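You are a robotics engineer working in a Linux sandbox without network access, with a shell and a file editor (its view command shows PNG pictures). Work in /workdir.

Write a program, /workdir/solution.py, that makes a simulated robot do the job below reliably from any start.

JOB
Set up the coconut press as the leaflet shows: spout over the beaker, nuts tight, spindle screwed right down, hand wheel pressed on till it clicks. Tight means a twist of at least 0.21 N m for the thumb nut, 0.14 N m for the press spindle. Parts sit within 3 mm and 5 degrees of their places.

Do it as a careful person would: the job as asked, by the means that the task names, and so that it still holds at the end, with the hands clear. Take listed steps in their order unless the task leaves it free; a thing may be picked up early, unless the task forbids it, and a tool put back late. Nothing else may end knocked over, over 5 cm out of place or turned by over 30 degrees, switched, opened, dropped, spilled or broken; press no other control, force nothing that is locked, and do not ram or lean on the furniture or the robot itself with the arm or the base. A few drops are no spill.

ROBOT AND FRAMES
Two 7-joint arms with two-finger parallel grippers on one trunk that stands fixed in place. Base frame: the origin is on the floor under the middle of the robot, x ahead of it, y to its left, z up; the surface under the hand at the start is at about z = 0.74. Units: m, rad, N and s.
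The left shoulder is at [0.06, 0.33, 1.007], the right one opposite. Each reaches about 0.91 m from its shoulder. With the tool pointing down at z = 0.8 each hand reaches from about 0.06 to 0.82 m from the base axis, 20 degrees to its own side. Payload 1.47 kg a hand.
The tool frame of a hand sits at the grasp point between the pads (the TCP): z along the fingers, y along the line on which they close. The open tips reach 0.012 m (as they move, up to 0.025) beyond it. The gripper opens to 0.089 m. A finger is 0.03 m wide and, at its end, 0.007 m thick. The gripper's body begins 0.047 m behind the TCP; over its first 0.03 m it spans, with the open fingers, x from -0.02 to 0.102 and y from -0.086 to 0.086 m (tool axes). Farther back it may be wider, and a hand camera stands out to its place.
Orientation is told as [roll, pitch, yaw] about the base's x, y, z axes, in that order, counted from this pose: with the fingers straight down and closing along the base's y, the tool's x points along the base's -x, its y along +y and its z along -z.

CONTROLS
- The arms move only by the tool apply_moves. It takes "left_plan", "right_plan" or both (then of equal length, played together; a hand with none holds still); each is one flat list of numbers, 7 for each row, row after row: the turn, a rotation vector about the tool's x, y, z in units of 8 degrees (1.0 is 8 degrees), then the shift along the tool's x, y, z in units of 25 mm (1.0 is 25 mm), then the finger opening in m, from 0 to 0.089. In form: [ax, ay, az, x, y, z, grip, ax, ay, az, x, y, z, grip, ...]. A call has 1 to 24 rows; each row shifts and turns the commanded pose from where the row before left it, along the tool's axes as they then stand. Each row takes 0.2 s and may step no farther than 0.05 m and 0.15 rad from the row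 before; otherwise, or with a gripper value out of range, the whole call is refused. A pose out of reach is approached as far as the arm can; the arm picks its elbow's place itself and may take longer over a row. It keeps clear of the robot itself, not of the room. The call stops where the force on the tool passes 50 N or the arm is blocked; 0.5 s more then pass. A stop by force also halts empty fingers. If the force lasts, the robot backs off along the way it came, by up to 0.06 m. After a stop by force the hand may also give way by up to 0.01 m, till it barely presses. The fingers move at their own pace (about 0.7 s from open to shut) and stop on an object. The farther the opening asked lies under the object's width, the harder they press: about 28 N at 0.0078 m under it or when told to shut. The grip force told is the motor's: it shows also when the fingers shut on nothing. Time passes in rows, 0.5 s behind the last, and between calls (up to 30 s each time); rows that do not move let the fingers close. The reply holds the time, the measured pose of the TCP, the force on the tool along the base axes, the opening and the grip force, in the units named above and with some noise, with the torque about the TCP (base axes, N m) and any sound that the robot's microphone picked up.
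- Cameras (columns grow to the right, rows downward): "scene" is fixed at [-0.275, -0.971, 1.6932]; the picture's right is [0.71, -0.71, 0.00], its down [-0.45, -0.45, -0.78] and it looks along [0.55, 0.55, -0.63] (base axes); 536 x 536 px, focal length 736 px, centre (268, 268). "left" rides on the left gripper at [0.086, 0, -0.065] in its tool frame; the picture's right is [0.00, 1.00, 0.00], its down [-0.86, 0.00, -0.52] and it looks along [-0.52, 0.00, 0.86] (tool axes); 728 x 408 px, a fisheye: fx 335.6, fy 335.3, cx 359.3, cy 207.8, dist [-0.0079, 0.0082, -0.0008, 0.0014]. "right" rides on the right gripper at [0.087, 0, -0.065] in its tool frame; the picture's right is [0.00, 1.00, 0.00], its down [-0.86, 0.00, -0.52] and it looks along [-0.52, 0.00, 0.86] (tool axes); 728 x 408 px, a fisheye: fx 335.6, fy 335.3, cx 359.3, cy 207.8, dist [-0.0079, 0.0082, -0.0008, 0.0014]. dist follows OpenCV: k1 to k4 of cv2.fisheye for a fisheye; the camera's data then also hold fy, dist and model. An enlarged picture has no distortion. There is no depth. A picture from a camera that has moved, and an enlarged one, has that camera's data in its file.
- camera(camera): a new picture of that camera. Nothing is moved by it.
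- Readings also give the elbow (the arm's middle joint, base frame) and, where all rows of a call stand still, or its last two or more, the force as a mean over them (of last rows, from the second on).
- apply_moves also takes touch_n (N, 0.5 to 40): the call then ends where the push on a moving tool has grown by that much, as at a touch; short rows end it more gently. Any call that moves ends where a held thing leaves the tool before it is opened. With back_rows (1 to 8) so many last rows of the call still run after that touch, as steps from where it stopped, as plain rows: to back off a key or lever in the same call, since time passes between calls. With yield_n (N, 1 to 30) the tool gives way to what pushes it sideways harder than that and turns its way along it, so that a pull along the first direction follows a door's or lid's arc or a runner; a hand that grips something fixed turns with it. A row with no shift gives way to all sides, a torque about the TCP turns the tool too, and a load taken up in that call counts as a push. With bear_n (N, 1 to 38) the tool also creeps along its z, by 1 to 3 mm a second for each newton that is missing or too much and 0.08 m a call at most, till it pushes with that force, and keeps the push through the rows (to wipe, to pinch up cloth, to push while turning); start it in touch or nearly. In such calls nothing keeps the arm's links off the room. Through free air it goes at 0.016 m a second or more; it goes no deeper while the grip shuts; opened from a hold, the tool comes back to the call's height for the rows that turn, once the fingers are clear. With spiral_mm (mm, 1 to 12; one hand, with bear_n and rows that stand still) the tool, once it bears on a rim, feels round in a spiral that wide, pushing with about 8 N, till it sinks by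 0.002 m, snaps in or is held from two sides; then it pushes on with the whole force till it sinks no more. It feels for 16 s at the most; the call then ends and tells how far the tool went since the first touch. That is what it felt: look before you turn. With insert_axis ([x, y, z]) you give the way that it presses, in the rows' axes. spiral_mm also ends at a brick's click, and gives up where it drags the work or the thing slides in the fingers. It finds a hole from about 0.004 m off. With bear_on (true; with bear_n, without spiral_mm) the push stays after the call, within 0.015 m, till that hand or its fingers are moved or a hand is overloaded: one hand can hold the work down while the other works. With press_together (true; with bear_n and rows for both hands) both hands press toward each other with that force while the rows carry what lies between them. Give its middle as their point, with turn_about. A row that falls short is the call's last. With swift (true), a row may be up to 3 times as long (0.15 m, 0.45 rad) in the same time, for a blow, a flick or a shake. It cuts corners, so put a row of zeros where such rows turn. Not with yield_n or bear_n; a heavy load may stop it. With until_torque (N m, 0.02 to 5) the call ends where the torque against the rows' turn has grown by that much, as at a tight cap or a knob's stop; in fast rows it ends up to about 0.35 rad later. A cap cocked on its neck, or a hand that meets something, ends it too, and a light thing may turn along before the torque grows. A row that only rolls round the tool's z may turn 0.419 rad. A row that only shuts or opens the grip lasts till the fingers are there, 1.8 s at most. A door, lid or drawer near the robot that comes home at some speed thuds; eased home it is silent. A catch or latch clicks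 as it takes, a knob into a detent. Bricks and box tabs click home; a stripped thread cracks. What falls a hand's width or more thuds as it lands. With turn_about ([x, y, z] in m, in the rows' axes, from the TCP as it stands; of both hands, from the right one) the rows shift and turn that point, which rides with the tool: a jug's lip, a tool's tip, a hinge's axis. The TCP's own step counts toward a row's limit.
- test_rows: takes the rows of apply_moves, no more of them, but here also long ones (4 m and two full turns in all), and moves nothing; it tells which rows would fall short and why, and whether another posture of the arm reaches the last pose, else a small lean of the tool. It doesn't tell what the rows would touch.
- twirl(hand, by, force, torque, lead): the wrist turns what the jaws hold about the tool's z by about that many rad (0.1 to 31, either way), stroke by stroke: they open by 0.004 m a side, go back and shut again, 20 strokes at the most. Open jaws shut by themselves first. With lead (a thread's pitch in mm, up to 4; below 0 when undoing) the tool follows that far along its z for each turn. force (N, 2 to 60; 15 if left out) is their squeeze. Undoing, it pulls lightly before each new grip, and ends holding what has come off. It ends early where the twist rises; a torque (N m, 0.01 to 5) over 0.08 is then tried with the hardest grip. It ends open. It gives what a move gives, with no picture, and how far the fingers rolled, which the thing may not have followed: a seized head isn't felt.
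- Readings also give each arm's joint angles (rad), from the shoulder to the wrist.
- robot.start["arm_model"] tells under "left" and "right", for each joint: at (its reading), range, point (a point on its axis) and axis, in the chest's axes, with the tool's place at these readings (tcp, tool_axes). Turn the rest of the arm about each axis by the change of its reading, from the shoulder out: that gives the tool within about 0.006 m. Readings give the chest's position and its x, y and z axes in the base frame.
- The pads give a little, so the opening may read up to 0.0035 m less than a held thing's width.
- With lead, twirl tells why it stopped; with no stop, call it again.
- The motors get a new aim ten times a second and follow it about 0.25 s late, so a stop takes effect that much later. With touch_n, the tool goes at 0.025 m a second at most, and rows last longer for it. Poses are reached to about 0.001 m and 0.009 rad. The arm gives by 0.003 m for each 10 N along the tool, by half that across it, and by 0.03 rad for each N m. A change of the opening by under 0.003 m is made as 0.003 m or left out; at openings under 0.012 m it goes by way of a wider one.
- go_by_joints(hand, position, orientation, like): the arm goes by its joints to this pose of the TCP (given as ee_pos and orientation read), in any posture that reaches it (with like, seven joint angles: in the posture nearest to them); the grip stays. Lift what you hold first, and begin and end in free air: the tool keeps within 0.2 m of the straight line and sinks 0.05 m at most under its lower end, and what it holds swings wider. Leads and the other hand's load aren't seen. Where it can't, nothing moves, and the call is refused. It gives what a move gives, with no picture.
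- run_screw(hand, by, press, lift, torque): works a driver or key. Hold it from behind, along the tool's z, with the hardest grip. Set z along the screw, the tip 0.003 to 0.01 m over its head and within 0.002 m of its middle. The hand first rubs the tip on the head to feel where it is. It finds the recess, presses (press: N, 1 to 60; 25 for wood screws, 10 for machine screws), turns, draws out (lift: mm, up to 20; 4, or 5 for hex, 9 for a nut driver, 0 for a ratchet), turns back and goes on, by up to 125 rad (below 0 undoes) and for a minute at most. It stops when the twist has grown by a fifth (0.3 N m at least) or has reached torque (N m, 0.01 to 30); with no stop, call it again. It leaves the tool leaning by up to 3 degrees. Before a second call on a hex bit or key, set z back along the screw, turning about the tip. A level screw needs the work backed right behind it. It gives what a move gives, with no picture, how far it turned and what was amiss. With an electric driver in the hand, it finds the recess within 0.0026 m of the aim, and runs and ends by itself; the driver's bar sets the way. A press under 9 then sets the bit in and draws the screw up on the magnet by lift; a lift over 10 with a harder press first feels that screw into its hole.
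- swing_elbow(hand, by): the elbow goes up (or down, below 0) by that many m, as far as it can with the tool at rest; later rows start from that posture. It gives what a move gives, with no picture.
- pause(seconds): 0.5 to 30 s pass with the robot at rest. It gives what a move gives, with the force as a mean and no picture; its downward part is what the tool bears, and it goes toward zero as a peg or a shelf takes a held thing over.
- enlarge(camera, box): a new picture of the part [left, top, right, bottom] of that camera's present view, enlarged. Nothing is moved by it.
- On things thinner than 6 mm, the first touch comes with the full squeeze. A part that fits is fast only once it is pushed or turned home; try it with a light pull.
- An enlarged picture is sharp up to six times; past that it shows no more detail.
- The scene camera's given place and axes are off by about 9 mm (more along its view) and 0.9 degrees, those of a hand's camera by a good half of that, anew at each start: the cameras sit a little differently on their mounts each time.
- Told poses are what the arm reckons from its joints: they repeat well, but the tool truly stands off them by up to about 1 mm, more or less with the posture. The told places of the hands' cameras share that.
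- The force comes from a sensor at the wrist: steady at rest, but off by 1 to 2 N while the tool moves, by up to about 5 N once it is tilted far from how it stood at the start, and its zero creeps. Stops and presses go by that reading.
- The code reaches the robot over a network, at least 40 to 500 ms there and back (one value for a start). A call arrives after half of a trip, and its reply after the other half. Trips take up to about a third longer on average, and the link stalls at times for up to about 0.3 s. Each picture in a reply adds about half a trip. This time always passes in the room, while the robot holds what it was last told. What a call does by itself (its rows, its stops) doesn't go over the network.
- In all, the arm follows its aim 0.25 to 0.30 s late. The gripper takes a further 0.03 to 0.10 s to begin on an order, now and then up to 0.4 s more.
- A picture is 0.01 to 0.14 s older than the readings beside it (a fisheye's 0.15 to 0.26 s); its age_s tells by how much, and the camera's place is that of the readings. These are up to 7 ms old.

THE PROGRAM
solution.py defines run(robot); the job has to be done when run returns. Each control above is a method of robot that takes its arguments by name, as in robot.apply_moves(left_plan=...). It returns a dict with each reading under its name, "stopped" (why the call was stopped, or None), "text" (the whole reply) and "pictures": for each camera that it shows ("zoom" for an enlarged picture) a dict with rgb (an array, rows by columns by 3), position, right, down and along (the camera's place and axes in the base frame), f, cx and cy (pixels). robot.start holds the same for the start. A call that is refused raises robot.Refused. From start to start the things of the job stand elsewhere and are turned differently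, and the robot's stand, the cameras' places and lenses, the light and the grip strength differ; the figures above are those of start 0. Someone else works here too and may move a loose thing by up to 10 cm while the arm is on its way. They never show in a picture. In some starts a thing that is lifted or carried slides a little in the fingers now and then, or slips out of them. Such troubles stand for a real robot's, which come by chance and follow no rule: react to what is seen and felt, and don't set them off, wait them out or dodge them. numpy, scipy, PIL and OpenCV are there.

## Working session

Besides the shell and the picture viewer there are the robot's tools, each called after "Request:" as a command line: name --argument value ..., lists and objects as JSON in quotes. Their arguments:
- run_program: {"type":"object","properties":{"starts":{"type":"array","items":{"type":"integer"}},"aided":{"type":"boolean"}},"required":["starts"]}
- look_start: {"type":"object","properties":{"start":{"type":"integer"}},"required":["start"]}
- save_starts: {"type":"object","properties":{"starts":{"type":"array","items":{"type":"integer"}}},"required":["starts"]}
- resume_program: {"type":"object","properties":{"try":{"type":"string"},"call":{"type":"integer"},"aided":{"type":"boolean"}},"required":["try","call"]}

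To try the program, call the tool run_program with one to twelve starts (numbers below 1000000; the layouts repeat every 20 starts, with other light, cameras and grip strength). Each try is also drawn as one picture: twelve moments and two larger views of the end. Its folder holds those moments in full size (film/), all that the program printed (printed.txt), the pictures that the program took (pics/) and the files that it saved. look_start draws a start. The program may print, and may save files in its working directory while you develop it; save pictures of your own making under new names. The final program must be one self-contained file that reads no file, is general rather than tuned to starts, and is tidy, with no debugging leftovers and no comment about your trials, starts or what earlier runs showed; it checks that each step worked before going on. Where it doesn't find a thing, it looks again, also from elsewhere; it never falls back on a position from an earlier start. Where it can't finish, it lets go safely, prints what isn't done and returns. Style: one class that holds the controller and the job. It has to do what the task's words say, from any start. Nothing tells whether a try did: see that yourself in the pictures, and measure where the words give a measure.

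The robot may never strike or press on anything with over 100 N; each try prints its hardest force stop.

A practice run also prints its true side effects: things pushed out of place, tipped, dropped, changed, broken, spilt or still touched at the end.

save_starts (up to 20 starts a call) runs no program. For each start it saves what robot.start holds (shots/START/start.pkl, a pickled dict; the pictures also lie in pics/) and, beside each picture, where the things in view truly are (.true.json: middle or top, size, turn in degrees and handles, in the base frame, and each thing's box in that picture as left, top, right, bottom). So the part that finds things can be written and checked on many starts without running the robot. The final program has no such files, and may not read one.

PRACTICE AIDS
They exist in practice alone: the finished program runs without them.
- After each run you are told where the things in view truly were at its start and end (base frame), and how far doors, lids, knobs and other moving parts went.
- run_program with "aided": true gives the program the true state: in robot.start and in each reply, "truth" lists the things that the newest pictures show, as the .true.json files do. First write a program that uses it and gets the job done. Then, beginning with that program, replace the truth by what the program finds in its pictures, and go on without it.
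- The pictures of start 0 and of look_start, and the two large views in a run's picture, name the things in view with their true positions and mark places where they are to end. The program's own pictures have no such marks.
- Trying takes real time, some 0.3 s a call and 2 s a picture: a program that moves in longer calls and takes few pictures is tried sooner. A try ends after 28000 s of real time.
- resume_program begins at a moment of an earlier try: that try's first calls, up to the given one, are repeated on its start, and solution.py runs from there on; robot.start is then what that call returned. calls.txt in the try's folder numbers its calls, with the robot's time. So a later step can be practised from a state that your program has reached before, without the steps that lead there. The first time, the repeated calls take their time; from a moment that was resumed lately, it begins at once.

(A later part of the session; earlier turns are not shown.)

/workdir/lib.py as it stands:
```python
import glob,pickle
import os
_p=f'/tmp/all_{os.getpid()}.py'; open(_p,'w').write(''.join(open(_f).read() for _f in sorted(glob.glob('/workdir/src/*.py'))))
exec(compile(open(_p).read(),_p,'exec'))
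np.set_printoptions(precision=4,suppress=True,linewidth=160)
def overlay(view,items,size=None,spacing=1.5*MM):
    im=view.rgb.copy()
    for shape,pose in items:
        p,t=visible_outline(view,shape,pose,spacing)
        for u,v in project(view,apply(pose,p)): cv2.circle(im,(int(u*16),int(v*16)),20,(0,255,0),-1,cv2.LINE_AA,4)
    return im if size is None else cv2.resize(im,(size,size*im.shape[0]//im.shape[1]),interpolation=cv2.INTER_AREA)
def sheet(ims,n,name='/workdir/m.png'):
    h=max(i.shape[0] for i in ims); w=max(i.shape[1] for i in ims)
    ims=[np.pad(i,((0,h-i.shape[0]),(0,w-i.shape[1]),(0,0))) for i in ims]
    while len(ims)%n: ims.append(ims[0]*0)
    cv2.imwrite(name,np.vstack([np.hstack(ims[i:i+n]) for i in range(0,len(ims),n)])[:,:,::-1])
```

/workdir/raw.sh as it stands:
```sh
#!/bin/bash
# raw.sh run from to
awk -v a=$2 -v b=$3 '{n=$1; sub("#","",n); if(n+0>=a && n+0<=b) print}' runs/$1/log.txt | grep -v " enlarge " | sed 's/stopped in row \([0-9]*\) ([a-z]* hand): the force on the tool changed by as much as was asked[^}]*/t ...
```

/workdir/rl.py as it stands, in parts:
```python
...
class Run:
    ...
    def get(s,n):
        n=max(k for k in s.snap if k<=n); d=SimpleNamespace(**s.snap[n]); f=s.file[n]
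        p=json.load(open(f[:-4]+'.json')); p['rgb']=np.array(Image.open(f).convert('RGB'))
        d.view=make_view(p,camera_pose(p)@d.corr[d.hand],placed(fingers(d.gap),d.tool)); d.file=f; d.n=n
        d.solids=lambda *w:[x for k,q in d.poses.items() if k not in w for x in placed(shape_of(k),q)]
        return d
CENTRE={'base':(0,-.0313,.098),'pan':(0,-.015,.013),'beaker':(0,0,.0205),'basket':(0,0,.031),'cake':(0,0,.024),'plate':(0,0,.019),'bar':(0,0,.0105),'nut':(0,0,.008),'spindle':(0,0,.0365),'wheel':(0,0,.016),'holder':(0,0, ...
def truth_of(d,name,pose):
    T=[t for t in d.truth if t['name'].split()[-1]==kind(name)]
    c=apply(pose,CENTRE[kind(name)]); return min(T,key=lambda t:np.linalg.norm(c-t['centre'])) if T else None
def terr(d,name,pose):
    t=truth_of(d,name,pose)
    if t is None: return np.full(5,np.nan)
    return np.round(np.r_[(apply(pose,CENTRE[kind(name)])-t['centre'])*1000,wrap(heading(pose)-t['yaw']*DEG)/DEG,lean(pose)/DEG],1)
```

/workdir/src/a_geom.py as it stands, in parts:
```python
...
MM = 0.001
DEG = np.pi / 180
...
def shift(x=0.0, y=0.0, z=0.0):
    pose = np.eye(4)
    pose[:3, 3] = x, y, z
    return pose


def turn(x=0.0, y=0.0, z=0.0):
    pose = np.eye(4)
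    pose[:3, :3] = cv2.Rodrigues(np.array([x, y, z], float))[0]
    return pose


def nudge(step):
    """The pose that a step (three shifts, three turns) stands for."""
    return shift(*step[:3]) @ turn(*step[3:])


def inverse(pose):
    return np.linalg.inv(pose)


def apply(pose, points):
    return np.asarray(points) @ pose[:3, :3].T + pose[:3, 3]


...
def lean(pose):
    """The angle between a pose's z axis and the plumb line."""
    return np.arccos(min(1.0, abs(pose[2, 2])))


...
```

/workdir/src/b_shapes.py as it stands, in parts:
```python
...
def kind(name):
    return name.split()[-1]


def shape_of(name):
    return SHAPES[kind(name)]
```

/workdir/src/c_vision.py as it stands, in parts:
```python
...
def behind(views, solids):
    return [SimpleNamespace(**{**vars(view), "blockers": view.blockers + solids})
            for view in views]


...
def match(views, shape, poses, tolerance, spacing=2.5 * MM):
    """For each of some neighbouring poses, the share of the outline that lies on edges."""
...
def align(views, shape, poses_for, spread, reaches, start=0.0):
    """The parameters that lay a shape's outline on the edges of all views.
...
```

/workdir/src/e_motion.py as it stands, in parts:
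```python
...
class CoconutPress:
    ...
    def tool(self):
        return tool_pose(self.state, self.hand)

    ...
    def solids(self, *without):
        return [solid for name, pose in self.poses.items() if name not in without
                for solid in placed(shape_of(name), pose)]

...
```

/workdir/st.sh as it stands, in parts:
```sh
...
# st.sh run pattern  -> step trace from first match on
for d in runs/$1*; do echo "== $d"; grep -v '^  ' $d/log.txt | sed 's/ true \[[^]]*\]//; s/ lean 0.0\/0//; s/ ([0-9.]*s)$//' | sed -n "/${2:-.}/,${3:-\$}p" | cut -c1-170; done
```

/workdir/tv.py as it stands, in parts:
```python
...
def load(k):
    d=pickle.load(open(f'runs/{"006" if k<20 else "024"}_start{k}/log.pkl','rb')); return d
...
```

```bash
cd /workdir && for d in runs/02[5-8]*; do echo "== $d"; grep -v '^  ' $d/log.txt | grep -E "measure_hold cake|is_seated cake|measure basket" | tail -n +3 | grep -B2 "is_seated cake" | sed 's/ ([0-9.]*s)$//' | cut -c1-190; done
```

```text
== runs/025_start28
#169 < measure_hold cake 0.46 slid [-11.7   0.5   8.3] [-0.6 -5.4 -0. ] err [-5.   6.2 -7.2] lean 0.4/5 true [0.517, -0.05, 0.913]
#169 < measure basket 0.70 err [-0.4 -0.1  0. ] lean 0.0/0 true [0.513, -0.044, 0.841]
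#175 < is_seated cake False off [ 0.2  1.8 -2.1] ['0.31 z70.0 l0.0', '0.45 z67.9 l8.4'] err [-4.2  5.9 -2.4] lean 8.4/0 true [0.519, -0.051, 0.834]
== runs/025_start3
#197 < measure_hold cake 0.42 slid [-11.9  -1.1  11.7] [ 1.1 -4.4  0. ] err [-5.9 -4.7 -7.2] lean 0.3/4 true [0.604, -0.057, 0.914]
#197 < measure basket 0.76 err [0.  0.5 0. ] lean 0.0/0 true [0.599, -0.062, 0.841]
#203 < is_seated cake False off [ 5.8  5.7 -1.3] ['0.41 z70.0 l0.0', '0.52 z68.7 l5.0'] err [-1.  -0.6 -1.4] lean 5.0/0 true [0.605, -0.057, 0.834]
== runs/025_start9
== runs/026_start17
#169 < measure_hold cake 0.53 slid [ 1.9 -0.5 -0.6] [ 0.1  0.2 -0. ] err [2.1 1.7 1.5] lean 0.5/1 true [0.491, 0.007, 0.905]
#169 < measure basket 0.70 err [-0.3  0.6  0. ] lean 0.0/0 true [0.494, 0.008, 0.841]
#175 < is_seated cake False off [ 1.9 -3.   0. ] ['0.07 z70.0 l0.0', '0.06 z69.3 l1.9'] err [  3.6  -1.4 -74. ] lean 0.0/0 true [0.492, 0.007, 0.908]
== runs/026_start28
#169 < measure_hold cake 0.65 slid [-0.9 -0.2  0.6] [-0.  -1.1 -0. ] err [-0.2 -0.4  0.3] lean 0.3/1 true [0.513, -0.044, 0.906]
#169 < measure basket 0.77 err [-0.8  0.1  0. ] lean 0.0/0 true [0.514, -0.045, 0.841]
#175 < is_seated cake False off [ 0.3 -2.4  0. ] ['0.03 z70.0 l0.0', '0.03 z71.6 l0.9'] err [  1.5  -3.3 -74. ] lean 0.0/0 true [0.512, -0.044, 0.908]
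== runs/026_start3
#163 < measure_hold cake 0.64 slid [ 0.4 -0.5  0.2] [-0.1 -0.5 -0. ] err [ 1.2 -0.5  1.2] lean 0.2/1 true [0.597, -0.061, 0.905]
#163 < measure basket 0.79 err [ 0.5 -0.   0. ] lean 0.0/0 true [0.598, -0.062, 0.841]
#169 < is_seated cake False off [-0.   0.6  0. ] ['0.06 z70.0 l0.0', '0.05 z70.7 l1.5'] err [  1.5   0.6 -74. ] lean 0.0/0 true [0.597, -0.062, 0.908]
== runs/026_start9
#163 < measure_hold cake 0.62 slid [-0.6  0.3  1. ] [ 0.2 -0.7  0. ] err [-0.3 -0.6  0.3] lean 0.2/1 true [0.375, 0.09, 0.905]
#163 < measure basket 0.70 err [0.2 0.4 0. ] lean 0.0/0 true [0.375, 0.089, 0.841]
#169 < is_seated cake False off [ 2.5 -1.1  0. ] ['0.06 z70.0 l0.0', '0.08 z70.3 l1.4'] err [  2.7  -1.7 -74. ] lean 0.0/0 true [0.375, 0.09, 0.908]
== runs/027_start17
== runs/027_start28
#169 < measure_hold cake 0.63 slid [-0.8 -0.   0.8] [-0.  -1.6 -0. ] err [ 0.2 -1.   0. ] lean 0.4/1 true [0.512, -0.043, 0.905]
#169 < measure basket 0.78 err [-0.4  0.2  0. ] lean 0.0/0 true [0.514, -0.045, 0.841]
#175 < is_seated cake True off [ 0.8 -0.2  0. ] ['0.17 z70.0 l0.0', '0.15 z70.6 l1.5'] err [-0.6 -0.   0. ] lean 0.0/0 true [0.515, -0.045, 0.834]
== runs/027_start3
#163 < measure_hold cake 0.64 slid [-0.   0.1  0.6] [-0.2  0.   0. ] err [ 0.3 -0.2  1. ] lean 0.3/0 true [0.599, -0.062, 0.905]
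#163 < measure basket 0.78 err [0.4 0.3 0. ] lean 0.0/0 true [0.599, -0.063, 0.841]
#169 < is_seated cake True off [1.3 1.1 0. ] ['0.16 z70.0 l0.0', '0.16 z72.6 l2.8'] err [-0.3  0.4  0. ] lean 0.0/0 true [0.601, -0.062, 0.834]
== runs/027_start9
#185 < measure_hold cake 0.58 slid [-0.5 -0.1  0.5] [ 0.1 -0.1 -0. ] err [-0.2  0.5  1.1] lean 0.3/0 true [0.376, 0.089, 0.905]
#185 < measure basket 0.69 err [-0.1  1.1  0. ] lean 0.0/0 true [0.376, 0.088, 0.841]
#191 < is_seated cake False off [-1.5  0.5 -0.8] ['0.11 z70.0 l0.0', '0.13 z69.2 l2.9'] err [-0.3  0.8 -0.8] lean 2.9/0 true [0.375, 0.09, 0.834]
== runs/028_start0
#160 < measure_hold cake 0.65 slid [-0.4 -0.1  0.7] [-0.1 -0.1 -0. ] err [-0.8 -0.1  0.1] lean 0.1/0 true [0.401, -0.088, 0.906]
#160 < measure basket 0.72 err [-0.5 -0.6  0. ] lean 0.0/0 true [0.401, -0.088, 0.841]
#167 < is_seated cake True off [ 0.2 -0.4  0. ] ['0.77 z70.0 l0.0', '0.78 z71.1 l0.4'] err [-0.4  0.   0. ] lean 0.0/0 true [0.401, -0.089, 0.834]
== runs/028_start1
== runs/028_start11
#203 < measure_hold cake 0.61 slid [-0.2  0.3  2.9] [ 0.1 -0.2 -0. ] err [ 0.7 -0.3  2.1] lean 0.2/0 true [0.578, -0.002, 0.904]
#203 < measure basket 0.71 err [0.2 1.2 0. ] lean 0.0/0 true [0.579, -0.004, 0.841]
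#210 < is_seated cake True off [-0.3  1.3  0. ] ['0.71 z70.0 l0.0', '0.79 z71.8 l0.7'] err [-0.   0.6  0. ] lean 0.0/0 true [0.579, -0.002, 0.834]
== runs/028_start16
#263 < measure_hold cake 0.63 slid [-0.3  0.6  0.4] [-0.2 -0.1 -0. ] err [0.1 0.1 0.8] lean 0.3/0 true [0.614, 0.054, 0.905]
#263 < measure basket 0.71 err [ 0.3 -0.3  0. ] lean 0.0/0 true [0.614, 0.054, 0.841]
#270 < is_seated cake True off [ 0.6 -0.2  0. ] ['0.77 z70.0 l0.0', '0.78 z70.6 l0.5'] err [-0.  -0.5  0. ] lean 0.0/0 true [0.615, 0.054, 0.834]
== runs/028_start17
#169 < measure_hold cake 0.48 slid [ 2.4 -0.4 -0. ] [0.1 0.7 0. ] err [1.8 1.4 2. ] lean 0.3/1 true [0.49, 0.007, 0.904]
#169 < measure basket 0.70 err [-0.1  0.1  0. ] lean 0.0/0 true [0.493, 0.009, 0.841]
#176 < is_seated cake False off [-4.9 -2.7  0. ] ['0.79 z70.0 l0.0', '0.80 z70.4 l0.5'] err [0.1 0.4 0. ] lean 0.0/0 true [0.488, 0.006, 0.834]
== runs/028_start2
#169 < measure_hold cake 0.61 slid [ 1.7 -0.2 -0.4] [ 0.  -0.6  0. ] err [ 0.7 -0.8 -0. ] lean 0.1/1 true [0.371, 0.0, 0.906]
#169 < measure basket 0.76 err [0.7 0.5 0. ] lean 0.0/0 true [0.371, -0.002, 0.841]
#176 < is_seated cake False off [-2.4  2.1 -5. ] ['0.51 z70.0 l0.0', '0.70 z65.0 l2.9'] err [-1.9  2.6 -5. ] lean 2.9/0 true [0.372, -0.003, 0.834]
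== runs/028_start3
#163 < measure_hold cake 0.61 slid [ 0.7 -0.   0.9] [-0.2 -0.   0. ] err [ 0.4 -0.   0.4] lean 0.0/0 true [0.598, -0.062, 0.906]
#163 < measure basket 0.80 err [ 0.1 -0.2  0. ] lean 0.0/0 true [0.599, -0.062, 0.841]
#170 < is_seated cake True off [ 1.1 -0.9  0. ] ['0.77 z70.0 l0.0', '0.78 z70.5 l0.6'] err [ 0.2 -0.2  0. ] lean 0.0/0 true [0.6, -0.063, 0.834]
== runs/028_start5
#183 < measure_hold cake 0.64 slid [0.5 0.9 1. ] [-0.2 -0.   0. ] err [-0.8 -0.9  1. ] lean 0.2/0 true [0.524, 0.145, 0.905]
#183 < measure basket 0.72 err [-1.   0.1  0. ] lean 0.0/0 true [0.524, 0.144, 0.841]
#190 < is_seated cake True off [0.2 0.1 0. ] ['0.76 z70.0 l0.0', '0.77 z70.8 l0.1'] err [-0.8 -0.8  0. ] lean 0.0/0 true [0.524, 0.145, 0.834]
== runs/028_start9
#193 < measure_hold cake 0.58 slid [-0.6  0.3  1.1] [ 0.  -0.1  0. ] err [-0.2 -0.2  0.5] lean 0.2/0 true [0.375, 0.089, 0.905]
#193 < measure basket 0.68 err [-0.6  0.5  0. ] lean 0.0/0 true [0.375, 0.088, 0.841]
#200 < is_seated cake True off [1.3 0.5 0. ] ['0.75 z70.0 l0.0', '0.77 z70.7 l0.7'] err [ 0.7 -0.1  0. ] lean 0.0/0 true [0.375, 0.089, 0.834]
```

```bash
cd /workdir && cat > ts.py <<'EOF'
from rl import *
import sys
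np.set_printoptions(precision=1,suppress=True,linewidth=200)
for r in sorted(sum([glob.glob('runs/'+p) for p in sys.argv[1:]],[])):
    R=Run(r[5:]); last=None; out=[]
    for n,s in sorted(R.snap.items()):
        d=SimpleNamespace(**s)
        if not d.load: continue
        nom=d.tool@inverse(d.load.grasp.pose); t=truth_of(d,d.load.name,nom)
        if t is None: continue
        e=d.tool[:3,:3].T@(t['centre']-apply(nom,CENTRE[kind(d.load.name)]))*1000
        if np.linalg.norm(e)>2.6 or abs(t['tilt']-lean(nom)/DEG)>2.5: out.append(f"{n}:{d.load.name} {e} {t['tilt']}/{lean(nom)/DEG:.0f}")
    print(r,'; '.join(out))
EOF
python3 ts.py '028*' '027*' '026*' '025*'; ./raw.sh 028_start11 172 198 200
```

```text
runs/025_start28 
runs/025_start3 109:pan [3.4 1.3 1.2] 1/0; 112:pan [3.  1.8 1.3] 0/0; 136:basket [ 0.2 -1.2  2.9] 1/0; 139:basket [ 0.1 -1.4  2.9] 0/0; 194:cake [-2.   0.5  5.7] 0/0; 197:cake [-2.1  0.5  5.1] 4/4
runs/025_start9 112:beaker [-0.6 -0.2 -0.5] 1/4; 118:beaker [-0.8 -0.4 -0.3] 1/5
runs/026_start17 
runs/026_start28 
runs/026_start3 109:pan [0.4 1.1 6.8] 1/0; 112:pan [-0.4  1.8  6.4] 1/0
runs/026_start9 
runs/027_start17 
runs/027_start28 
runs/027_start3 109:pan [-0.1  1.3  6.1] 1/0; 112:pan [0.3 1.3 5.2] 0/0
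runs/027_start9 
runs/028_start0 
runs/028_start1 
runs/028_start11 200:cake [-1.2  0.9  5. ] 0/0; 203:cake [-0.9  0.6  5. ] 0/0
runs/028_start16 215:pan [ 0.4 -0.7  5.3] 0/0
runs/028_start17 
runs/028_start2 
runs/028_start3 109:pan [-0.3  1.1  4.7] 1/0; 112:pan [0.5 1.7 4.5] 0/0; 139:basket [ 0.  -1.5  4.5] 0/0
runs/028_start5 130:pan [0.3 1.6 4.6] 1/0; 133:pan [0.4 1.2 4.4] 0/0; 156:basket [-0.3  0.6  3.3] 0/0; 159:basket [-0.7  0.4  3.1] 0/0
runs/028_start9 111:beaker [-1.2  0.1 -1. ] 0/3
  #172 t343 l  p [406.3 387.5  65.3] o [0.0, 0.002, -2.884] F [0.5, 0.0, 1.9] M [-0.02, 0.05, 0.01] g 48.0 3.9 
  #173 t344 l  p [406.2 387.6  69.7] o [0.0, 0.002, -2.885] F [0.5, 0.2, 0.0] M [-0.04, 0.05, 0.0] g 49.2 9.0 {'stopped': 'stopped in row 3 (left hand): the held thing left the tool; the commanded pos
#173 t344/723 > free_hand 
  #174 t349 l  p [405.3 387.3 300.1] o [-0.002, 0.002, -2.883] F [0.5, 0.1, -0.6] M [-0.03, 0.06, -0.01] g 47.2 3.0 
  #175 t352 l  p [495.2 217.8 135.1] o [0.002, -0.005, 2.882] F [0.4, 0.2, -0.6] M [-0.04, 0.07, 0.0] g 47.2 2.9 
  #176 t353 l  p [496.  218.7 136.2] o [0.002, -0.005, 2.882] F [0.5, 0.1, -0.6] M [-0.01, 0.08, 0.0] g 47.2 2.8 
  #177 t357 l {'touch_n': 4} p [496.3 219.   65.3] o [0.0, 0.005, 2.882] F [0.4, 0.0, -0.7] M [0.0, 0.08, 0.0] g 47.2 3.0 {'stopped': "touch 21}
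  #178 t358 l  p [496.6 218.9  66.4] o [0.0, 0.005, 2.882] F [0.6, 0.1, 0.1] M [-0.02, 0.1, -0.01] g 57.2 0.2 
  #179 t360 l  p [496.5 218.9  66.3] o [0.0, 0.005, 2.882] F [0.5, 0.1, 0.1] M [-0.02, 0.08, 0.0] g 88.8 0.0 
  #180 t363 l  p [495.7 219.1 141. ] o [0.0, 0.005, 2.882] F [0.6, 0.1, 0.1] M [-0.03, 0.09, -0.01] g 88.8 0.0 
#180 t363/758 > find_again cake
  #181 t364 l  p [514.8 214.1 300.5] o [0.0, 0.005, 2.882] F [0.7, 0.1, 0.4] M [-0.03, 0.11, -0.01] g 88.8 0.1 
  #182 t366 l  p [515.  214.2 300.1] o [0.0, 0.005, 2.883] F [0.6, 0.4, 0.2] M [-0.06, 0.09, -0.02] g 88.8 0.1 
  #184 camera {'camera': 'left'}
#184 < plan cake left grasp 0 cost 0.87 take -15 give 45  (1.2s)
  #185 t370 l  p [516.  213.6 299.9] o [-0.005, -0.002, 2.882] F [0.5, 0.4, 0.1] M [-0.05, 0.08, 0.0] g 74.8 0.1 
  #186 t372 l  p [497.3 219.9 138.4] o [0.002, 0.0, 2.882] F [0.6, 0.5, 0.2] M [-0.08, 0.1, -0.01] g 74.8 0.1 
  #187 t373 l  p [497.6 219.9 138.9] o [0.002, 0.002, 2.882] F [0.6, 0.4, 0.4] M [-0.06, 0.1, -0.01] g 74.8 0.0 
#189 < measure cake 0.53 err [1.  0.3 4. ] lean 0.0/0 true [0.496, 0.218, 0.764] (0.5s)
  #190 t379 l {'touch_n': 4} p [496.9 217.9  64.2] o [0.002, 0.002, 2.882] F [0.7, 0.3, 0.3] M [-0.03, 0.1, 0.0] g 74.8 0.1 
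#192 < measure cake 0.40 err [ 2.1 -0.6  4. ] lean 0.0/0 true [0.496, 0.218, 0.764] (0.5s)
  #193 t382 l  p [497.2 218.2  64.9] o [0.002, 0.002, 2.882] F [0.8, 0.3, 1.6] M [-0.03, 0.1, -0.01] g 47.2 3.4 
  #194 t383 l  p [496.7 218.3  68.7] o [0.002, 0.002, 2.882] F [0.6, 0.3, -0.7] M [-0.05, 0.09, 0.0] g 47.2 3.0 
  #195 t385 l  p [496.9 218.6 144.5] o [0.002, 0.002, 2.882] F [0.6, 0.4, -0.7] M [-0.05, 0.1, -0.01] g 47.2 3.1 
  #196 t388 l  p [496.8 218.7 299.9] o [0.0, 0.002, 2.883] F [0.6, 0.5, -0.8] M [-0.07, 0.09, -0.01] g 47.2 2.8 
  #197 t390 l  p [577.6  -1.2 299.6] o [0.004, 0.002, 2.253] F [0.7, 0.4, -0.5] M [-0.06, 0.09, -0.01] g 47.2 2.6 
  #198 t391 l  p [577.5  -1.2 299.9] o [0.004, 0.002, 2.253] F [0.6, 0.4, -0.5] M [-0.06, 0.09, -0.01] g 47.2 2.9 
```

```bash
cd /workdir && cat lib.py ed.py; cat > th.py <<'EOF'
from rl import *
import sys
np.set_printoptions(precision=1,suppress=True,linewidth=220)
def fits(view, shape, tool, hold, squash):
    pads = shift(z=15 * MM)
    def hold_for(values): return pads @ nudge(values[:6]) @ inverse(pads) @ hold @ turn(z=values[6])
    def poses_for(values): return [tool @ np.diag([1, 1 - squash * (1 + values[7]), 1, 1]) @ hold_for(values)]
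    def fit(start, play, sink, give):
        spread = [play, MM, sink, 0.003, 20 * play, 0.01, 0.02, give]
        values = align([view], shape, poses_for, spread, np.geomspace(2.5 * MM, 0.5 * MM, 7), start)
        return hold_for(values), match([view], shape, poses_for(values), 0.7 * MM)[0]
    slides = np.array([[x * MM, 0, z * MM, 0, pitch * DEG, 0, 0, 0] for x in range(-8, 9, 2)
                       for z in range(-12, 13, 2) for pitch in range(-15, 16, 3)])
    scores = match([view], shape, [poses_for(slide)[0] for slide in slides], 1.2 * MM)
    straight=(slides[:,0]==0)&(slides[:,4]==0)
    return fit(np.zeros(8), 0.05 * MM,.05*MM, 0.2), fit(slides[(scores*straight).argmax()], .05 * MM, 3*MM, 0.2), fit(slides[scores.argmax()], 5 * MM,5*MM, 0.005)
names=sys.argv[1].split(',')
for r in sorted(sum([glob.glob('runs/'+p) for p in sys.argv[2:]],[])):
    R=Run(r[5:]); prev=None
    for n,s in sorted(R.snap.items()):
        if not s['load']: prev=s; continue
        if kind(s['load'].name) not in names: continue
        d=R.get(n); L=d.load
        if prev is not None: hold=L.hold; prev=None
        sh=shape_of(L.name); sq=1-d.gap/2/sh[0].half[1] if L.name=='cake' else 0
        F=fits(behind([d.view],d.solids())[0],sh,d.tool,hold,sq)
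        print(r[5:],n,L.name,' | '.join(f"{s:.2f} {d.tool[:3,:3].T@terr(d,L.name,d.tool@h)[:3]} {lean(d.tool@h)/DEG:.1f}" for h,s in F),truth_of(d,L.name,d.tool)['tilt'])
EOF
python3 th.py cake '028*' '026*' '025*'
```

```text
import glob,pickle
import os
_p=f'/tmp/all_{os.getpid()}.py'; open(_p,'w').write(''.join(open(_f).read() for _f in sorted(glob.glob('/workdir/src/*.py'))))
exec(compile(open(_p).read(),_p,'exec'))
np.set_printoptions(precision=4,suppress=True,linewidth=160)
def overlay(view,items,size=None,spacing=1.5*MM):
    im=view.rgb.copy()
    for shape,pose in items:
        p,t=visible_outline(view,shape,pose,spacing)
        for u,v in project(view,apply(pose,p)): cv2.circle(im,(int(u*16),int(v*16)),20,(0,255,0),-1,cv2.LINE_AA,4)
    return im if size is None else cv2.resize(im,(size,size*im.shape[0]//im.shape[1]),interpolation=cv2.INTER_AREA)
def sheet(ims,n,name='/workdir/m.png'):
    h=max(i.shape[0] for i in ims); w=max(i.shape[1] for i in ims)
    ims=[np.pad(i,((0,h-i.shape[0]),(0,w-i.shape[1]),(0,0))) for i in ims]
    while len(ims)%n: ims.append(ims[0]*0)
    cv2.imwrite(name,np.vstack([np.hstack(ims[i:i+n]) for i in range(0,len(ims),n)])[:,:,::-1])
import glob
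def sub(a,b,count=1):
    hits=[f for f in sorted(glob.glob('/workdir/src/*.py')) if a in open(f).read()]
    n=sum(open(f).read().count(a) for f in hits)
    assert n==count,(n,a)
    for f in hits:
        s=open(f).read(); open(f,'w').write(s.replace(a,b))
def redef(name,text):
    """replace a whole def"""
    import re
    for f in sorted(glob.glob('/workdir/src/*.py')):
        L=open(f).read().split('\n')
        for i,l in enumerate(L):
            m=re.match(r'( *)def '+name+r'\(',l)
            if m:
                j=i+1
                while j<len(L) and (not L[j].strip() or len(L[j])-len(L[j].lstrip())>len(m[1])): j+=1
                k=j
                while not L[j-1].strip(): j-=1
                if text is None: L[i:k]=[]
                else: L[i:j]=text.strip('\n').split('\n')
                open(f,'w').write('\n'.join(L)); return
    raise KeyError(name)
025_start28 166 cake 0.61 [ 0.8 -0.1 -0.9] 0.2 | 0.63 [ 0.8 -0.1 -1.2] 0.2 | 0.68 [ 0.3 -0.1 -0.8] 1.1 0
025_start28 169 cake 0.59 [ 1.   0.9 -1. ] 5.5 | 0.59 [ 1.   0.9 -1.2] 5.5 | 0.68 [ 0.1  0.9 -0.7] 4.4 5
025_start3 160 cake 0.58 [ 0.6  0.4 -0.7] 0.3 | 0.64 [ 0.5  0.4 -0.1] 0.3 | 0.64 [ 0.8  0.4 -0.5] 0.4 0
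025_start3 163 cake 0.58 [ 0.7 -0.1 -0.6] 1.7 | 0.63 [ 0.5 -0.1  0.2] 1.6 | 0.62 [ 0.9 -0.2 -0.4] 1.0 2
025_start3 194 cake 0.44 [ 3.5 -0.6 -4.6] 0.2 | 0.54 [ 3.5 -0.6 -3.3] 0.1 | 0.60 [ 1.4 -0.7 -1.6] 0.2 0
025_start3 197 cake 0.40 [ 3.6 -0.8 -4.1] 4.3 | 0.47 [ 3.6 -0.7 -2.8] 4.3 | 0.52 [ 2.  -0.8 -1.4] 4.6 4
025_start9 191 cake 0.62 [ 0.3 -0.6 -0.2] 0.4 | 0.63 [ 0.1 -0.6  0.1] 0.4 | 0.65 [ 0.3 -0.5 -0.2] 0.9 0
025_start9 194 cake 0.64 [ 0.3 -0.4 -0.4] 4.7 | 0.64 [ 0.3 -0.4 -0.4] 4.7 | 0.65 [ 0.2 -0.4 -0.5] 4.2 5
026_start17 166 cake 0.57 [ 0.2 -0.9 -1. ] 0.2 | 0.62 [ 0.2 -0.8 -0.3] 0.3 | 0.58 [ 2.3 -0.7 -1.9] 0.6 0
026_start17 169 cake 0.59 [ 0.9 -0.6 -0.2] 0.7 | 0.57 [ 0.8 -0.6  0.3] 0.7 | 0.52 [ 2.6 -0.5 -1.4] 0.6 1
026_start28 166 cake 0.57 [ 1.2  0.5 -0.7] 0.1 | 0.60 [ 1.2  0.5 -1.1] 0.1 | 0.66 [ 0.6  0.5 -0.7] 1.0 0
026_start28 169 cake 0.59 [ 0.7  0.4 -0.3] 1.1 | 0.62 [ 0.7  0.4 -0.6] 1.1 | 0.66 [-0.   0.4 -0.1] 0.3 1
026_start3 160 cake 0.63 [ 1.2 -0.1 -0.2] 0.1 | 0.62 [ 1.2 -0.1 -0.4] 0.2 | 0.64 [ 1.3 -0.1 -0.7] 0.6 0
026_start3 163 cake 0.64 [ 1.1 -0.5 -0.7] 0.7 | 0.65 [ 1.1 -0.5 -0.9] 0.7 | 0.63 [ 1.  -0.6 -1. ] 0.1 1
026_start9 160 cake 0.57 [-0.2 -0.5 -1. ] 0.3 | 0.58 [-0.1 -0.5 -1.4] 0.3 | 0.61 [-0.3 -0.5 -1.3] 0.9 0
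026_start9 163 cake 0.58 [ 0.3  0.5 -0.3] 0.7 | 0.59 [0.3 0.5 0. ] 0.7 | 0.62 [ 0.4  0.5 -0.3] 0.3 1
028_start0 157 cake 0.62 [-0.2  0.  -0.4] 0.1 | 0.67 [-0.2  0.  -0.8] 0.1 | 0.63 [ 0.8  0.  -1.9] 0.3 0
028_start0 160 cake 0.64 [-0.1  0.8 -0. ] 0.1 | 0.64 [-0.1  0.8 -0.2] 0.2 | 0.66 [ 1.   0.8 -1.3] 0.3 0
028_start11 200 cake 0.43 [ 2.4 -0.7 -4.5] 0.2 | 0.56 [ 2.4 -0.7 -3.4] 0.2 | 0.59 [ 1.  -0.6 -2.1] 0.2 0
028_start11 203 cake 0.37 [ 2.1 -0.5 -4.5] 0.2 | 0.55 [ 2.  -0.4 -3. ] 0.3 | 0.58 [ 0.9 -0.3 -1.9] 0.3 0
028_start16 260 cake 0.59 [-0.   0.4 -0.7] 0.3 | 0.59 [ 0.   0.3 -0.8] 0.3 | 0.61 [ 0.   0.3 -0.9] 0.6 0
028_start16 263 cake 0.62 [-0.  -0.2 -0.8] 0.2 | 0.62 [-0.1 -0.1 -0.7] 0.2 | 0.65 [ 0.3 -0.1 -1.1] 0.3 0
028_start17 166 cake 0.50 [ 0.2 -0.7 -1.7] 0.1 | 0.62 [ 0.1 -0.5 -0.6] 0.1 | 0.57 [ 2.2 -0.5 -2.1] 0.8 0
028_start17 169 cake 0.43 [ 0.2 -0.4 -1.7] 0.9 | 0.56 [ 0.2 -0.4 -0.3] 0.9 | 0.51 [ 2.7 -0.4 -2.3] 0.5 1
028_start2 166 cake 0.53 [-0.2  0.1  1.2] 0.3 | 0.60 [-0.3  0.1  1.8] 0.3 | 0.62 [1.1 0.1 0.2] 1.0 0
028_start2 169 cake 0.41 [-0.7  0.   0.6] 0.7 | 0.54 [-0.8  0.1  2. ] 0.7 | 0.63 [1.1 0.1 0. ] 0.2 1
028_start3 160 cake 0.62 [ 0.4 -0.2 -0.4] 0.3 | 0.64 [ 0.3 -0.1 -0.2] 0.3 | 0.64 [ 0.6 -0.3 -0.6] 0.7 0
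028_start3 163 cake 0.62 [ 0.3 -0.3 -0.4] 0.0 | 0.61 [ 0.2 -0.2  0.1] 0.1 | 0.63 [ 0.5 -0.3 -0.5] 0.6 0
028_start5 180 cake 0.67 [ 1.2  0.6 -0.5] 0.2 | 0.65 [ 1.2  0.6 -0.4] 0.2 | 0.62 [ 2.1  0.7 -1.3] 0.2 0
028_start5 183 cake 0.63 [ 0.9  0.6 -1. ] 0.2 | 0.64 [ 0.8  0.6 -0.8] 0.2 | 0.61 [ 1.6  0.9 -1.6] 0.4 0
028_start9 190 cake 0.55 [ 0.2  0.1 -1.2] 0.2 | 0.54 [ 0.1  0.  -1. ] 0.2 | 0.58 [-0.3  0.1 -0.7] 0.5 0
028_start9 193 cake 0.59 [ 0.1  0.3 -0.5] 0.2 | 0.60 [ 0.2  0.3 -0.7] 0.2 | 0.60 [-0.4  0.3 -0.2] 0.3 0
```

```bash
cd /workdir && (python3 th.py beaker,pan,basket,plate '028_start[035]' '028_start1[16]' > o0 &  python3 th.py bar,nut,spindle,wheel '028_start[0359]' '028_start1[16]' > o1; wait); cat o0 o1 | sort -k3,3 -s | sed 's/028_start//; s/  */ /g; s/\[ /[/g'
```

```text
0 210 bar 0.73 [0.4 -0.5 0.1] 0.1 | 0.75 [0.2 -0.5 0.4] 0.1 | 0.76 [0.4 -0.5 0.3] 0.1 0
0 213 bar 0.70 [-0.4 0.4 -0.1] 0.0 | 0.73 [-0.4 0.3 0.5] 0.1 | 0.75 [-0. 0.3 0.2] 0.1 0
11 256 bar 0.74 [0.4 0.5 0.3] 0.3 | 0.75 [0.5 0.7 -0.2] 0.2 | 0.82 [-0.1 0.6 0.2] 0.3 0
11 259 bar 0.81 [0.1 0.4 -0.3] 0.1 | 0.80 [0.1 0.4 -0.3] 0.1 | 0.81 [-0.1 0.4 -0.2] 0.2 0
16 312 bar 0.75 [0.4 0.3 0.5] 0.1 | 0.75 [0.4 0.4 0.1] 0.1 | 0.75 [0.4 0.4 0.1] 0.0 0
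16 315 bar 0.78 [-0.6 0.3 0.1] 0.2 | 0.78 [-0.6 0.3 0. ] 0.2 | 0.79 [-0.4 0.2 -0.2] 0.2 0
3 213 bar 0.83 [0.5 -0.2 0.2] 0.2 | 0.85 [0.6 -0.2 -0.1] 0.2 | 0.85 [0.6 -0.2 -0.1] 0.2 0
3 216 bar 0.84 [0.2 -0.3 0.1] 0.2 | 0.83 [0.1 -0.3 0.2] 0.2 | 0.84 [0.3 -0.3 -0. ] 0.2 0
5 234 bar 0.79 [0.5 0.9 0.6] 0.1 | 0.79 [0.5 0.9 0.5] 0.1 | 0.80 [0.5 0.9 0.5] 0.3 0
5 237 bar 0.78 [0.3 1.6 -0.5] 0.2 | 0.77 [0.4 1.6 -0.7] 0.2 | 0.80 [-0.1 1.6 -0.5] 0.3 0
9 242 bar 0.69 [-0.5 1.7 -0.4] 0.2 | 0.85 [-0.6 1.9 0.5] 0.2 | 0.86 [-0.3 1.9 0.4] 0.1 0
9 245 bar 0.85 [-0.4 1.6 0.7] 0.1 | 0.86 [-0.4 1.6 0.9] 0.1 | 0.86 [-0.4 1.6 0.9] 0.2 0
0 133 basket 0.75 [-1. 0.5 -0. ] 0.4 | 0.77 [-0.8 0.3 -0.2] 0.5 | 0.78 [-0.7 0.5 -0.1] 0.7 1
0 136 basket 0.79 [-1.2 0.4 0. ] 0.2 | 0.79 [-1.2 0.4 -0.1] 0.2 | 0.79 [-1.1 0.5 0. ] 0.3 0
11 153 basket 0.62 [-1. 0.1 -0.3] 0.2 | 0.66 [-0.7 0.5 -0.8] 0.3 | 0.70 [-0.7 0.6 -0.9] 0.3 1
11 156 basket 0.63 [-1.1 0.2 -0.3] 0.5 | 0.67 [-0.1 0.5 -1. ] 0.0 | 0.69 [-0.3 0.5 -0.9] 0.6 0
16 236 basket 0.72 [0.3 0.4 -0.2] 0.2 | 0.72 [0.3 0.4 -0.3] 0.2 | 0.75 [0.5 0.4 -0.3] 0.1 0
16 239 basket 0.69 [0.4 0.4 0.2] 0.3 | 0.68 [0.4 0.3 0.1] 0.3 | 0.71 [0.7 0.3 -0. ] 0.4 0
3 136 basket 0.78 [0.7 -0.5 -0.1] 0.2 | 0.77 [0.5 -0.3 0.3] 0.1 | 0.77 [0.5 -0.5 -0.1] 0.3 0
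3 139 basket 0.22 [0.2 1. -3.7] 0.2 | 0.79 [0.1 0.3 0.8] 0.2 | 0.79 [0.1 0.3 0.8] 0.2 0
5 156 basket 0.58 [0.8 1.5 -1.3] 0.4 | 0.73 [0.2 1.2 0. ] 0.3 | 0.69 [0.5 1.3 0. ] 0.4 0
5 159 basket 0.36 [0.5 0.9 -1.2] 0.3 | 0.79 [0.5 1.5 0.5] 0.4 | 0.80 [0.5 1.5 0.5] 0.5 0
0 83 beaker 0.77 [-2. 0.6 0.2] 0.2 | 0.77 [-2. 0.6 0.3] 0.2 | 0.80 [-1. 0.5 -0.4] 0.3 0
0 86 beaker 0.73 [-2.4 0.9 0.9] 0.2 | 0.73 [-2.5 0.9 0.8] 0.2 | 0.80 [-0.6 0.8 -0.5] 0.4 0
11 86 beaker 0.81 [-1.1 -0.5 0.6] 0.3 | 0.82 [-1.1 -0.5 0.4] 0.3 | 0.83 [-0.9 -0.4 0.3] 0.6 0
11 89 beaker 0.75 [-2. -0.2 0.6] 0.1 | 0.75 [-2. -0.2 0.5] 0.1 | 0.76 [-1.3 -0.3 0.1] 0.7 0
11 95 beaker 0.71 [-1.5 0.1 0.2] 0.1 | 0.74 [-1.5 0.1 0.4] 0.0 | 0.79 [-1.5 0.1 0.5] 0.6 1
16 150 beaker 0.85 [-1.4 -0.3 -0.4] 0.3 | 0.86 [-1.4 -0.3 -0.6] 0.4 | 0.87 [-1.3 -0.3 -0.6] 0.7 0
16 153 beaker 0.74 [-1.2 -0.3 0.1] 0.2 | 0.79 [-1.1 -0.2 -0.2] 0.1 | 0.82 [-1.2 -0.2 -0.2] 0.3 0
3 82 beaker 0.77 [-0.9 -0.5 -0.2] 0.2 | 0.77 [-0.9 -0.5 -0.2] 0.2 | 0.78 [-0.9 -0.5 -0.1] 0.5 0
3 85 beaker 0.78 [0.1 -0.4 -0.6] 0.2 | 0.78 [0.1 -0.4 -0.7] 0.2 | 0.74 [0.7 -0.4 -0.7] 0.5 0
5 83 beaker 0.82 [-0.2 1. 0.6] 0.2 | 0.82 [-0.3 1. 0.8] 0.2 | 0.83 [-0. 1. 0.6] 0.1 0
5 86 beaker 0.82 [-0.5 0.6 0.2] 0.2 | 0.82 [-0.5 0.6 0.3] 0.2 | 0.84 [-0.1 0.6 0. ] 0.4 0
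0 234 first nut 0.71 [0.1 -0.1 0.3] 0.1 | 0.71 [0.1 -0.1 0.2] 0.1 | 0.70 [-0. -0. 0.3] 0.1 0
0 237 first nut 0.71 [-0.1 0.4 -0.1] 0.1 | 0.70 [-0.2 0.4 0. ] 0.1 | 0.71 [-0.5 0.4 0.4] 0.5 0
11 280 first nut 0.63 [-0.4 0.4 0.4] 0.2 | 0.64 [-0.4 0.5 0.2] 0.2 | 0.66 [-2. 0.4 1.5] 1.2 0
11 283 first nut 0.57 [-0.2 -0.4 0.7] 0.1 | 0.63 [-0.1 -0.4 0.2] 0.1 | 0.65 [-2.2 -0.5 2.1] 0.4 0
16 337 first nut 0.31 [-1.1 0.3 -0.6] 0.0 | 0.60 [-1.1 0.3 0.3] 0.0 | 0.60 [0.2 0.4 -0.9] 0.3 0
16 340 first nut 0.40 [-1.5 0.2 -0.8] 0.0 | 0.61 [-1.6 0.2 -0.1] 0.0 | 0.63 [-0.7 0.3 -0.9] 0.1 0
3 237 first nut 0.67 [0.6 -0.8 0.4] 0.2 | 0.68 [0.6 -0.8 0.5] 0.2 | 0.69 [-0.3 -0.9 1.1] 1.0 0
3 240 first nut 0.71 [0.7 -0.5 0.1] 0.2 | 0.71 [0.8 -0.6 -0.1] 0.2 | 0.70 [0.1 -0.5 0.5] 0.5 0
5 259 first nut 0.55 [-0.7 -0.6 -0.1] 0.3 | 0.55 [-0.6 -0.6 -0.2] 0.3 | 0.57 [-0.8 -0.6 0.1] 0.5 0
5 262 first nut 0.50 [-1.5 -0.8 -0.6] 0.1 | 0.51 [-1.4 -0.8 -0.5] 0.1 | 0.63 [-4.9 -1.1 2.9] 0.2 0
5 268 first nut 0.63 [-0.9 -1. -0.2] 0.4 | 0.64 [-0.9 -1. -0.3] 0.4 | 0.64 [-1.1 -0.9 -0.2] 0.4 0
9 266 first nut 0.62 [1.4 1.4 -0.2] 0.3 | 0.73 [1.5 1.4 -0.8] 0.2 | 0.74 [-0.2 1.6 0.5] 1.0 1
9 269 first nut 0.53 [1.4 1.4 0.6] 1.0 | 0.68 [1.5 1.5 -0.1] 1.0 | 0.67 [0.2 1.6 0.9] 0.7 1
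0 109 pan 0.54 [-0.4 1. -0.1] 0.2 | 0.54 [-0.6 1.3 0.2] 0.3 | 0.53 [-0.6 1.4 0.2] 0.5 0
0 112 pan 0.58 [-0.9 1. -0.1] 0.2 | 0.58 [-0.9 1. -0.1] 0.1 | 0.59 [-1. 1. -0.1] 0.2 0
11 121 pan 0.51 [-1.1 1. -0.1] 0.2 | 0.50 [-1.1 1.1 -0. ] 0.2 | 0.50 [-1.3 1.1 -0. ] 0.3 0
11 124 pan 0.54 [-0.7 0.9 -0. ] 0.2 | 0.54 [-0.7 0.8 -0.2] 0.3 | 0.55 [-0.7 0.8 -0.2] 0.3 0
11 130 pan 0.53 [-1.1 0.9 -0.4] 0.2 | 0.54 [-1.1 0.8 -0.5] 0.2 | 0.54 [-1.1 0.8 -0.6] 0.2 0
16 212 pan 0.52 [-0.5 0.3 0.4] 0.1 | 0.53 [-0.6 0.4 0.6] 0.1 | 0.52 [-0.8 0.8 0.8] 0.3 0
16 215 pan 0.19 [-0.3 -0.2 -5.1] 0.2 | 0.55 [-0.9 0. 0. ] 0.1 | 0.57 [-1. 0.2 0.1] 0.3 0
3 109 pan 0.26 [0.3 0.4 -3.4] 0.3 | 0.54 [-0.7 -1.3 1.1] 0.3 | 0.54 [-0.9 -1.5 1.2] 0.4 1
3 112 pan 0.28 [-0.3 -0. -3.1] 0.1 | 0.55 [-1.3 -1.4 1.2] 0.1 | 0.56 [-1.4 -1.5 1.1] 0.3 0
5 130 pan 0.19 [-0.4 -0.8 -3.6] 0.3 | 0.55 [-0.3 -0.1 0.5] 0.4 | 0.54 [-0.3 -0.1 0.5] 0.4 1
5 133 pan 0.12 [-0.2 -0.6 -3.6] 0.4 | 0.56 [0.1 0.4 0.4] 0.2 | 0.56 [0.1 0.3 0.4] 0.2 0
0 185 plate 0.75 [-0.6 0.5 0.6] 0.3 | 0.75 [-0.5 0.5 0.5] 0.3 | 0.76 [-0.6 0.5 0.5] 0.1 0
0 188 plate 0.77 [-0.5 0.5 0.5] 0.3 | 0.77 [-0.4 0.5 0.4] 0.3 | 0.77 [-0.5 0.5 0.5] 0.2 0
11 230 plate 0.70 [-0.5 -0.3 0.4] 0.1 | 0.70 [-0.5 -0.3 0.4] 0.1 | 0.69 [-0.4 -0.3 0.2] 0.3 0
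11 233 plate 0.72 [-0.8 -0.5 0.6] 0.2 | 0.72 [-0.8 -0.5 0.8] 0.3 | 0.73 [-0.6 -0.5 0.6] 0.2 0
16 285 plate 0.75 [0.5 0.2 0.3] 0.2 | 0.75 [0.5 0.2 0.5] 0.2 | 0.76 [0.8 0.2 0.1] 0.3 0
16 288 plate 0.69 [-0.4 0.7 0.7] 0.2 | 0.69 [-0.4 0.7 0.9] 0.2 | 0.74 [0.2 0.6 0.4] 0.2 0
3 189 plate 0.72 [0.8 -1. -0.4] 0.3 | 0.71 [0.8 -1. -0.5] 0.2 | 0.72 [0.7 -1. -0.3] 0.3 0
3 192 plate 0.69 [0.1 -0.4 -0.3] 0.2 | 0.68 [0.1 -0.4 -0.4] 0.2 | 0.71 [-0.1 -0.4 -0.2] 0.4 0
5 207 plate 0.77 [0.1 1.5 -0.2] 0.1 | 0.77 [0.1 1.5 -0.1] 0.1 | 0.76 [0. 1.4 -0. ] 0.1 0
5 210 plate 0.77 [-0.4 1.1 0.2] 0.1 | 0.77 [-0.4 1.1 0.3] 0.1 | 0.77 [-0.4 1.1 0.4] 0.1 0
0 321 second nut 0.64 [0.3 -0.2 -0.6] 0.1 | 0.69 [0.4 -0.1 -1.1] 0.1 | 0.71 [0.6 -0.1 -1.2] 0.2 0
0 324 second nut 0.68 [0.7 -0.4 0.3] 0.1 | 0.70 [0.7 -0.3 0.1] 0.1 | 0.70 [1.2 -0.4 -0.5] 0.2 0
11 367 second nut 0.60 [-1.1 -0.4 0.4] 0.3 | 0.61 [-1.1 -0.3 0.5] 0.3 | 0.65 [-0.3 -0.5 -0.3] 0.9 0
11 370 second nut 0.60 [-1.4 -0.8 0.3] 1.4 | 0.58 [-1.4 -0.8 0.4] 1.4 | 0.59 [-1.1 -0.8 0.2] 2.5 2
16 464 second nut 0.54 [-0.2 0.2 0.1] 0.1 | 0.54 [-0.2 0.2 0.2] 0.1 | 0.57 [-1.8 0.1 1.6] 0.2 0
16 467 second nut 0.52 [0.1 -0.4 -0. ] 0.1 | 0.53 [0.1 -0.4 -0. ] 0.1 | 0.60 [-1.2 -0.4 1. ] 0.3 0
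16 473 second nut 0.64 [0.2 -0.5 0.2] 0.4 | 0.63 [0.3 -0.5 0.1] 0.4 | 0.64 [0.3 -0.5 0. ] 0.8 1
16 479 second nut 0.63 [-0.7 -0.6 0.3] 0.3 | 0.65 [-0.6 -0.5 0. ] 0.4 | 0.63 [-0.5 -0.5 -0.1] 0.8 1
16 485 second nut 0.59 [-0.9 0.1 0.6] 0.2 | 0.59 [-0.8 0.2 0.3] 0.2 | 0.67 [-0.6 0.1 0.1] 1.4 1
3 327 second nut 0.60 [0.5 -1. -0.2] 0.2 | 0.60 [0.5 -1. -0.2] 0.2 | 0.60 [0.8 -1. -0.4] 0.2 1
3 330 second nut 0.57 [-0.1 -0.4 0.3] 0.3 | 0.56 [-0.1 -0.4 0.4] 0.3 | 0.62 [0.8 -0.3 -0.4] 1.3 1
5 360 second nut 0.63 [0.6 0.7 0.1] 0.2 | 0.63 [0.6 0.7 0.1] 0.2 | 0.65 [-0. 0.7 0.6] 0.7 0
5 363 second nut 0.59 [0.3 0.4 0.2] 0.2 | 0.58 [0.3 0.4 0.6] 0.2 | 0.59 [-0.1 0.4 0.8] 0.9 0
9 354 second nut 0.70 [0.6 1.1 -0. ] 0.2 | 0.71 [0.6 1. 0.5] 0.2 | 0.72 [-2.2 1. 2.8] 0.7 0
9 357 second nut 0.65 [0.8 1.2 -0.2] 0.2 | 0.62 [0.9 1.2 0. ] 0.2 | 0.63 [-1.4 1. 1.8] 0.3 0
0 454 spindle 0.16 [-0.5 -0.2 -0.3] 0.1 | 0.27 [-0.5 -0.1 0.9] 0.2 | 0.29 [1.7 -0.2 -1.4] 4.5 0
0 457 spindle 0.25 [-0.5 -0. 0.1] 4.5 | 0.31 [-0.5 0. 1. ] 4.5 | 0.31 [1.3 -0. -0.6] 0.5 5
11 465 spindle 0.18 [-0.9 -0.3 2.3] 0.2 | 0.31 [-0.9 -0.3 1.2] 0.3 | 0.31 [0.4 -0.4 0.7] 5.5 0
11 468 spindle 0.22 [-1.1 -0.6 1.7] 5.4 | 0.30 [-1.1 -0.6 0.6] 5.4 | 0.29 [0.8 -0.9 -0.6] 0.7 5
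16 615 spindle 0.27 [-0.1 -0.1 0.2] 0.2 | 0.27 [-0.2 -0.1 0.3] 0.2 | 0.28 [0.3 -0.2 -0.1] 0.7 1
16 618 spindle 0.30 [-0.1 -0.2 0.5] 0.2 | 0.30 [-0.1 -0.2 0.5] 0.2 | 0.31 [0.4 -0.3 0.1] 2.0 0
3 426 spindle 0.31 [-0.1 0.1 0.6] 0.3 | 0.34 [-0.2 0.1 -0.3] 0.3 | 0.33 [0.9 -0.1 -0.5] 3.9 1
3 429 spindle 0.33 [-0.2 0.3 0.9] 3.8 | 0.35 [-0.1 0.3 0.3] 3.8 | 0.36 [0.9 0. 0.3] 0.3 4
5 468 spindle 0.31 [-0.4 -1. 0. ] 0.3 | 0.32 [-0.5 -0.9 0.4] 0.3 | 0.34 [-0.1 -0.9 -0. ] 0.8 0
5 471 spindle 0.30 [-0.2 -0.8 0.3] 0.6 | 0.33 [-0.3 -0.7 0.8] 0.5 | 0.29 [-0.4 -0.6 1.7] 6.7 1
9 450 spindle 0.32 [-0.6 0.9 -0. ] 0.6 | 0.32 [-0.6 0.9 0.2] 0.6 | 0.32 [-0.2 0.9 -0.1] 2.1 1
9 453 spindle 0.33 [0. 1.1 -0.1] 0.2 | 0.33 [0. 1.1 0.1] 0.2 | 0.36 [0.4 1.2 -0.1] 1.7 0
0 532 wheel 0.42 [1.2 0.1 -0.7] 0.1 | 0.44 [1.2 0.2 -0.9] 0.1 | 0.49 [-0.6 0.1 0.6] 1.2 0
0 535 wheel 0.41 [1.6 -0.1 -0.8] 1.0 | 0.37 [1.7 -0.1 -1.3] 1.0 | 0.40 [2.3 -0.1 0.5] 8.8 1
11 542 wheel 0.48 [0.5 -1.1 -0. ] 0.1 | 0.49 [0.5 -1. 0.4] 0.2 | 0.53 [-0.8 -0.9 0.9] 0.4 0
11 545 wheel 0.45 [0.7 -0.9 0.1] 0.6 | 0.47 [0.6 -1. 0.9] 0.7 | 0.57 [-0.3 -1. 1.1] 0.2 1
16 698 wheel 0.52 [-0.4 -0.1 -0.2] 0.2 | 0.58 [-0.4 -0.2 0.2] 0.1 | 0.56 [-0.9 -0.1 0.5] 0.2 0
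16 701 wheel 0.42 [-0.5 0.3 -0.8] 0.2 | 0.54 [-0.6 0.2 -0.1] 0.1 | 0.52 [-0.6 0.4 1.2] 9.2 0
3 508 wheel 0.46 [1.4 0. 0.3] 0.1 | 0.44 [1.4 0. 0.4] 0.1 | 0.51 [-0.1 -0.1 1.5] 1.1 0
3 511 wheel 0.42 [1.3 -1. -0.4] 1.1 | 0.43 [1.3 -1. -0.4] 1.1 | 0.47 [0. -1. 0.6] 0.3 1
5 551 wheel 0.47 [1.2 1. 0.7] 0.2 | 0.47 [1.2 1. 0.7] 0.2 | 0.45 [-0.7 1.3 2.9] 11.2 0
5 554 wheel 0.39 [1.4 0.5 1. ] 0.1 | 0.42 [1.4 0.5 1. ] 0.1 | 0.42 [-0.2 0.8 3.3] 11.4 0
9 528 wheel 0.33 [1.7 1. -0.4] 0.2 | 0.30 [1.7 1.1 -0.3] 0.2 | 0.49 [0.6 1.2 -0.1] 1.5 0
9 531 wheel 0.34 [1.6 1.1 0.1] 1.8 | 0.35 [1.6 1.1 0.1] 1.8 | 0.30 [-1.7 -0. -2.3] 10.1 2
```

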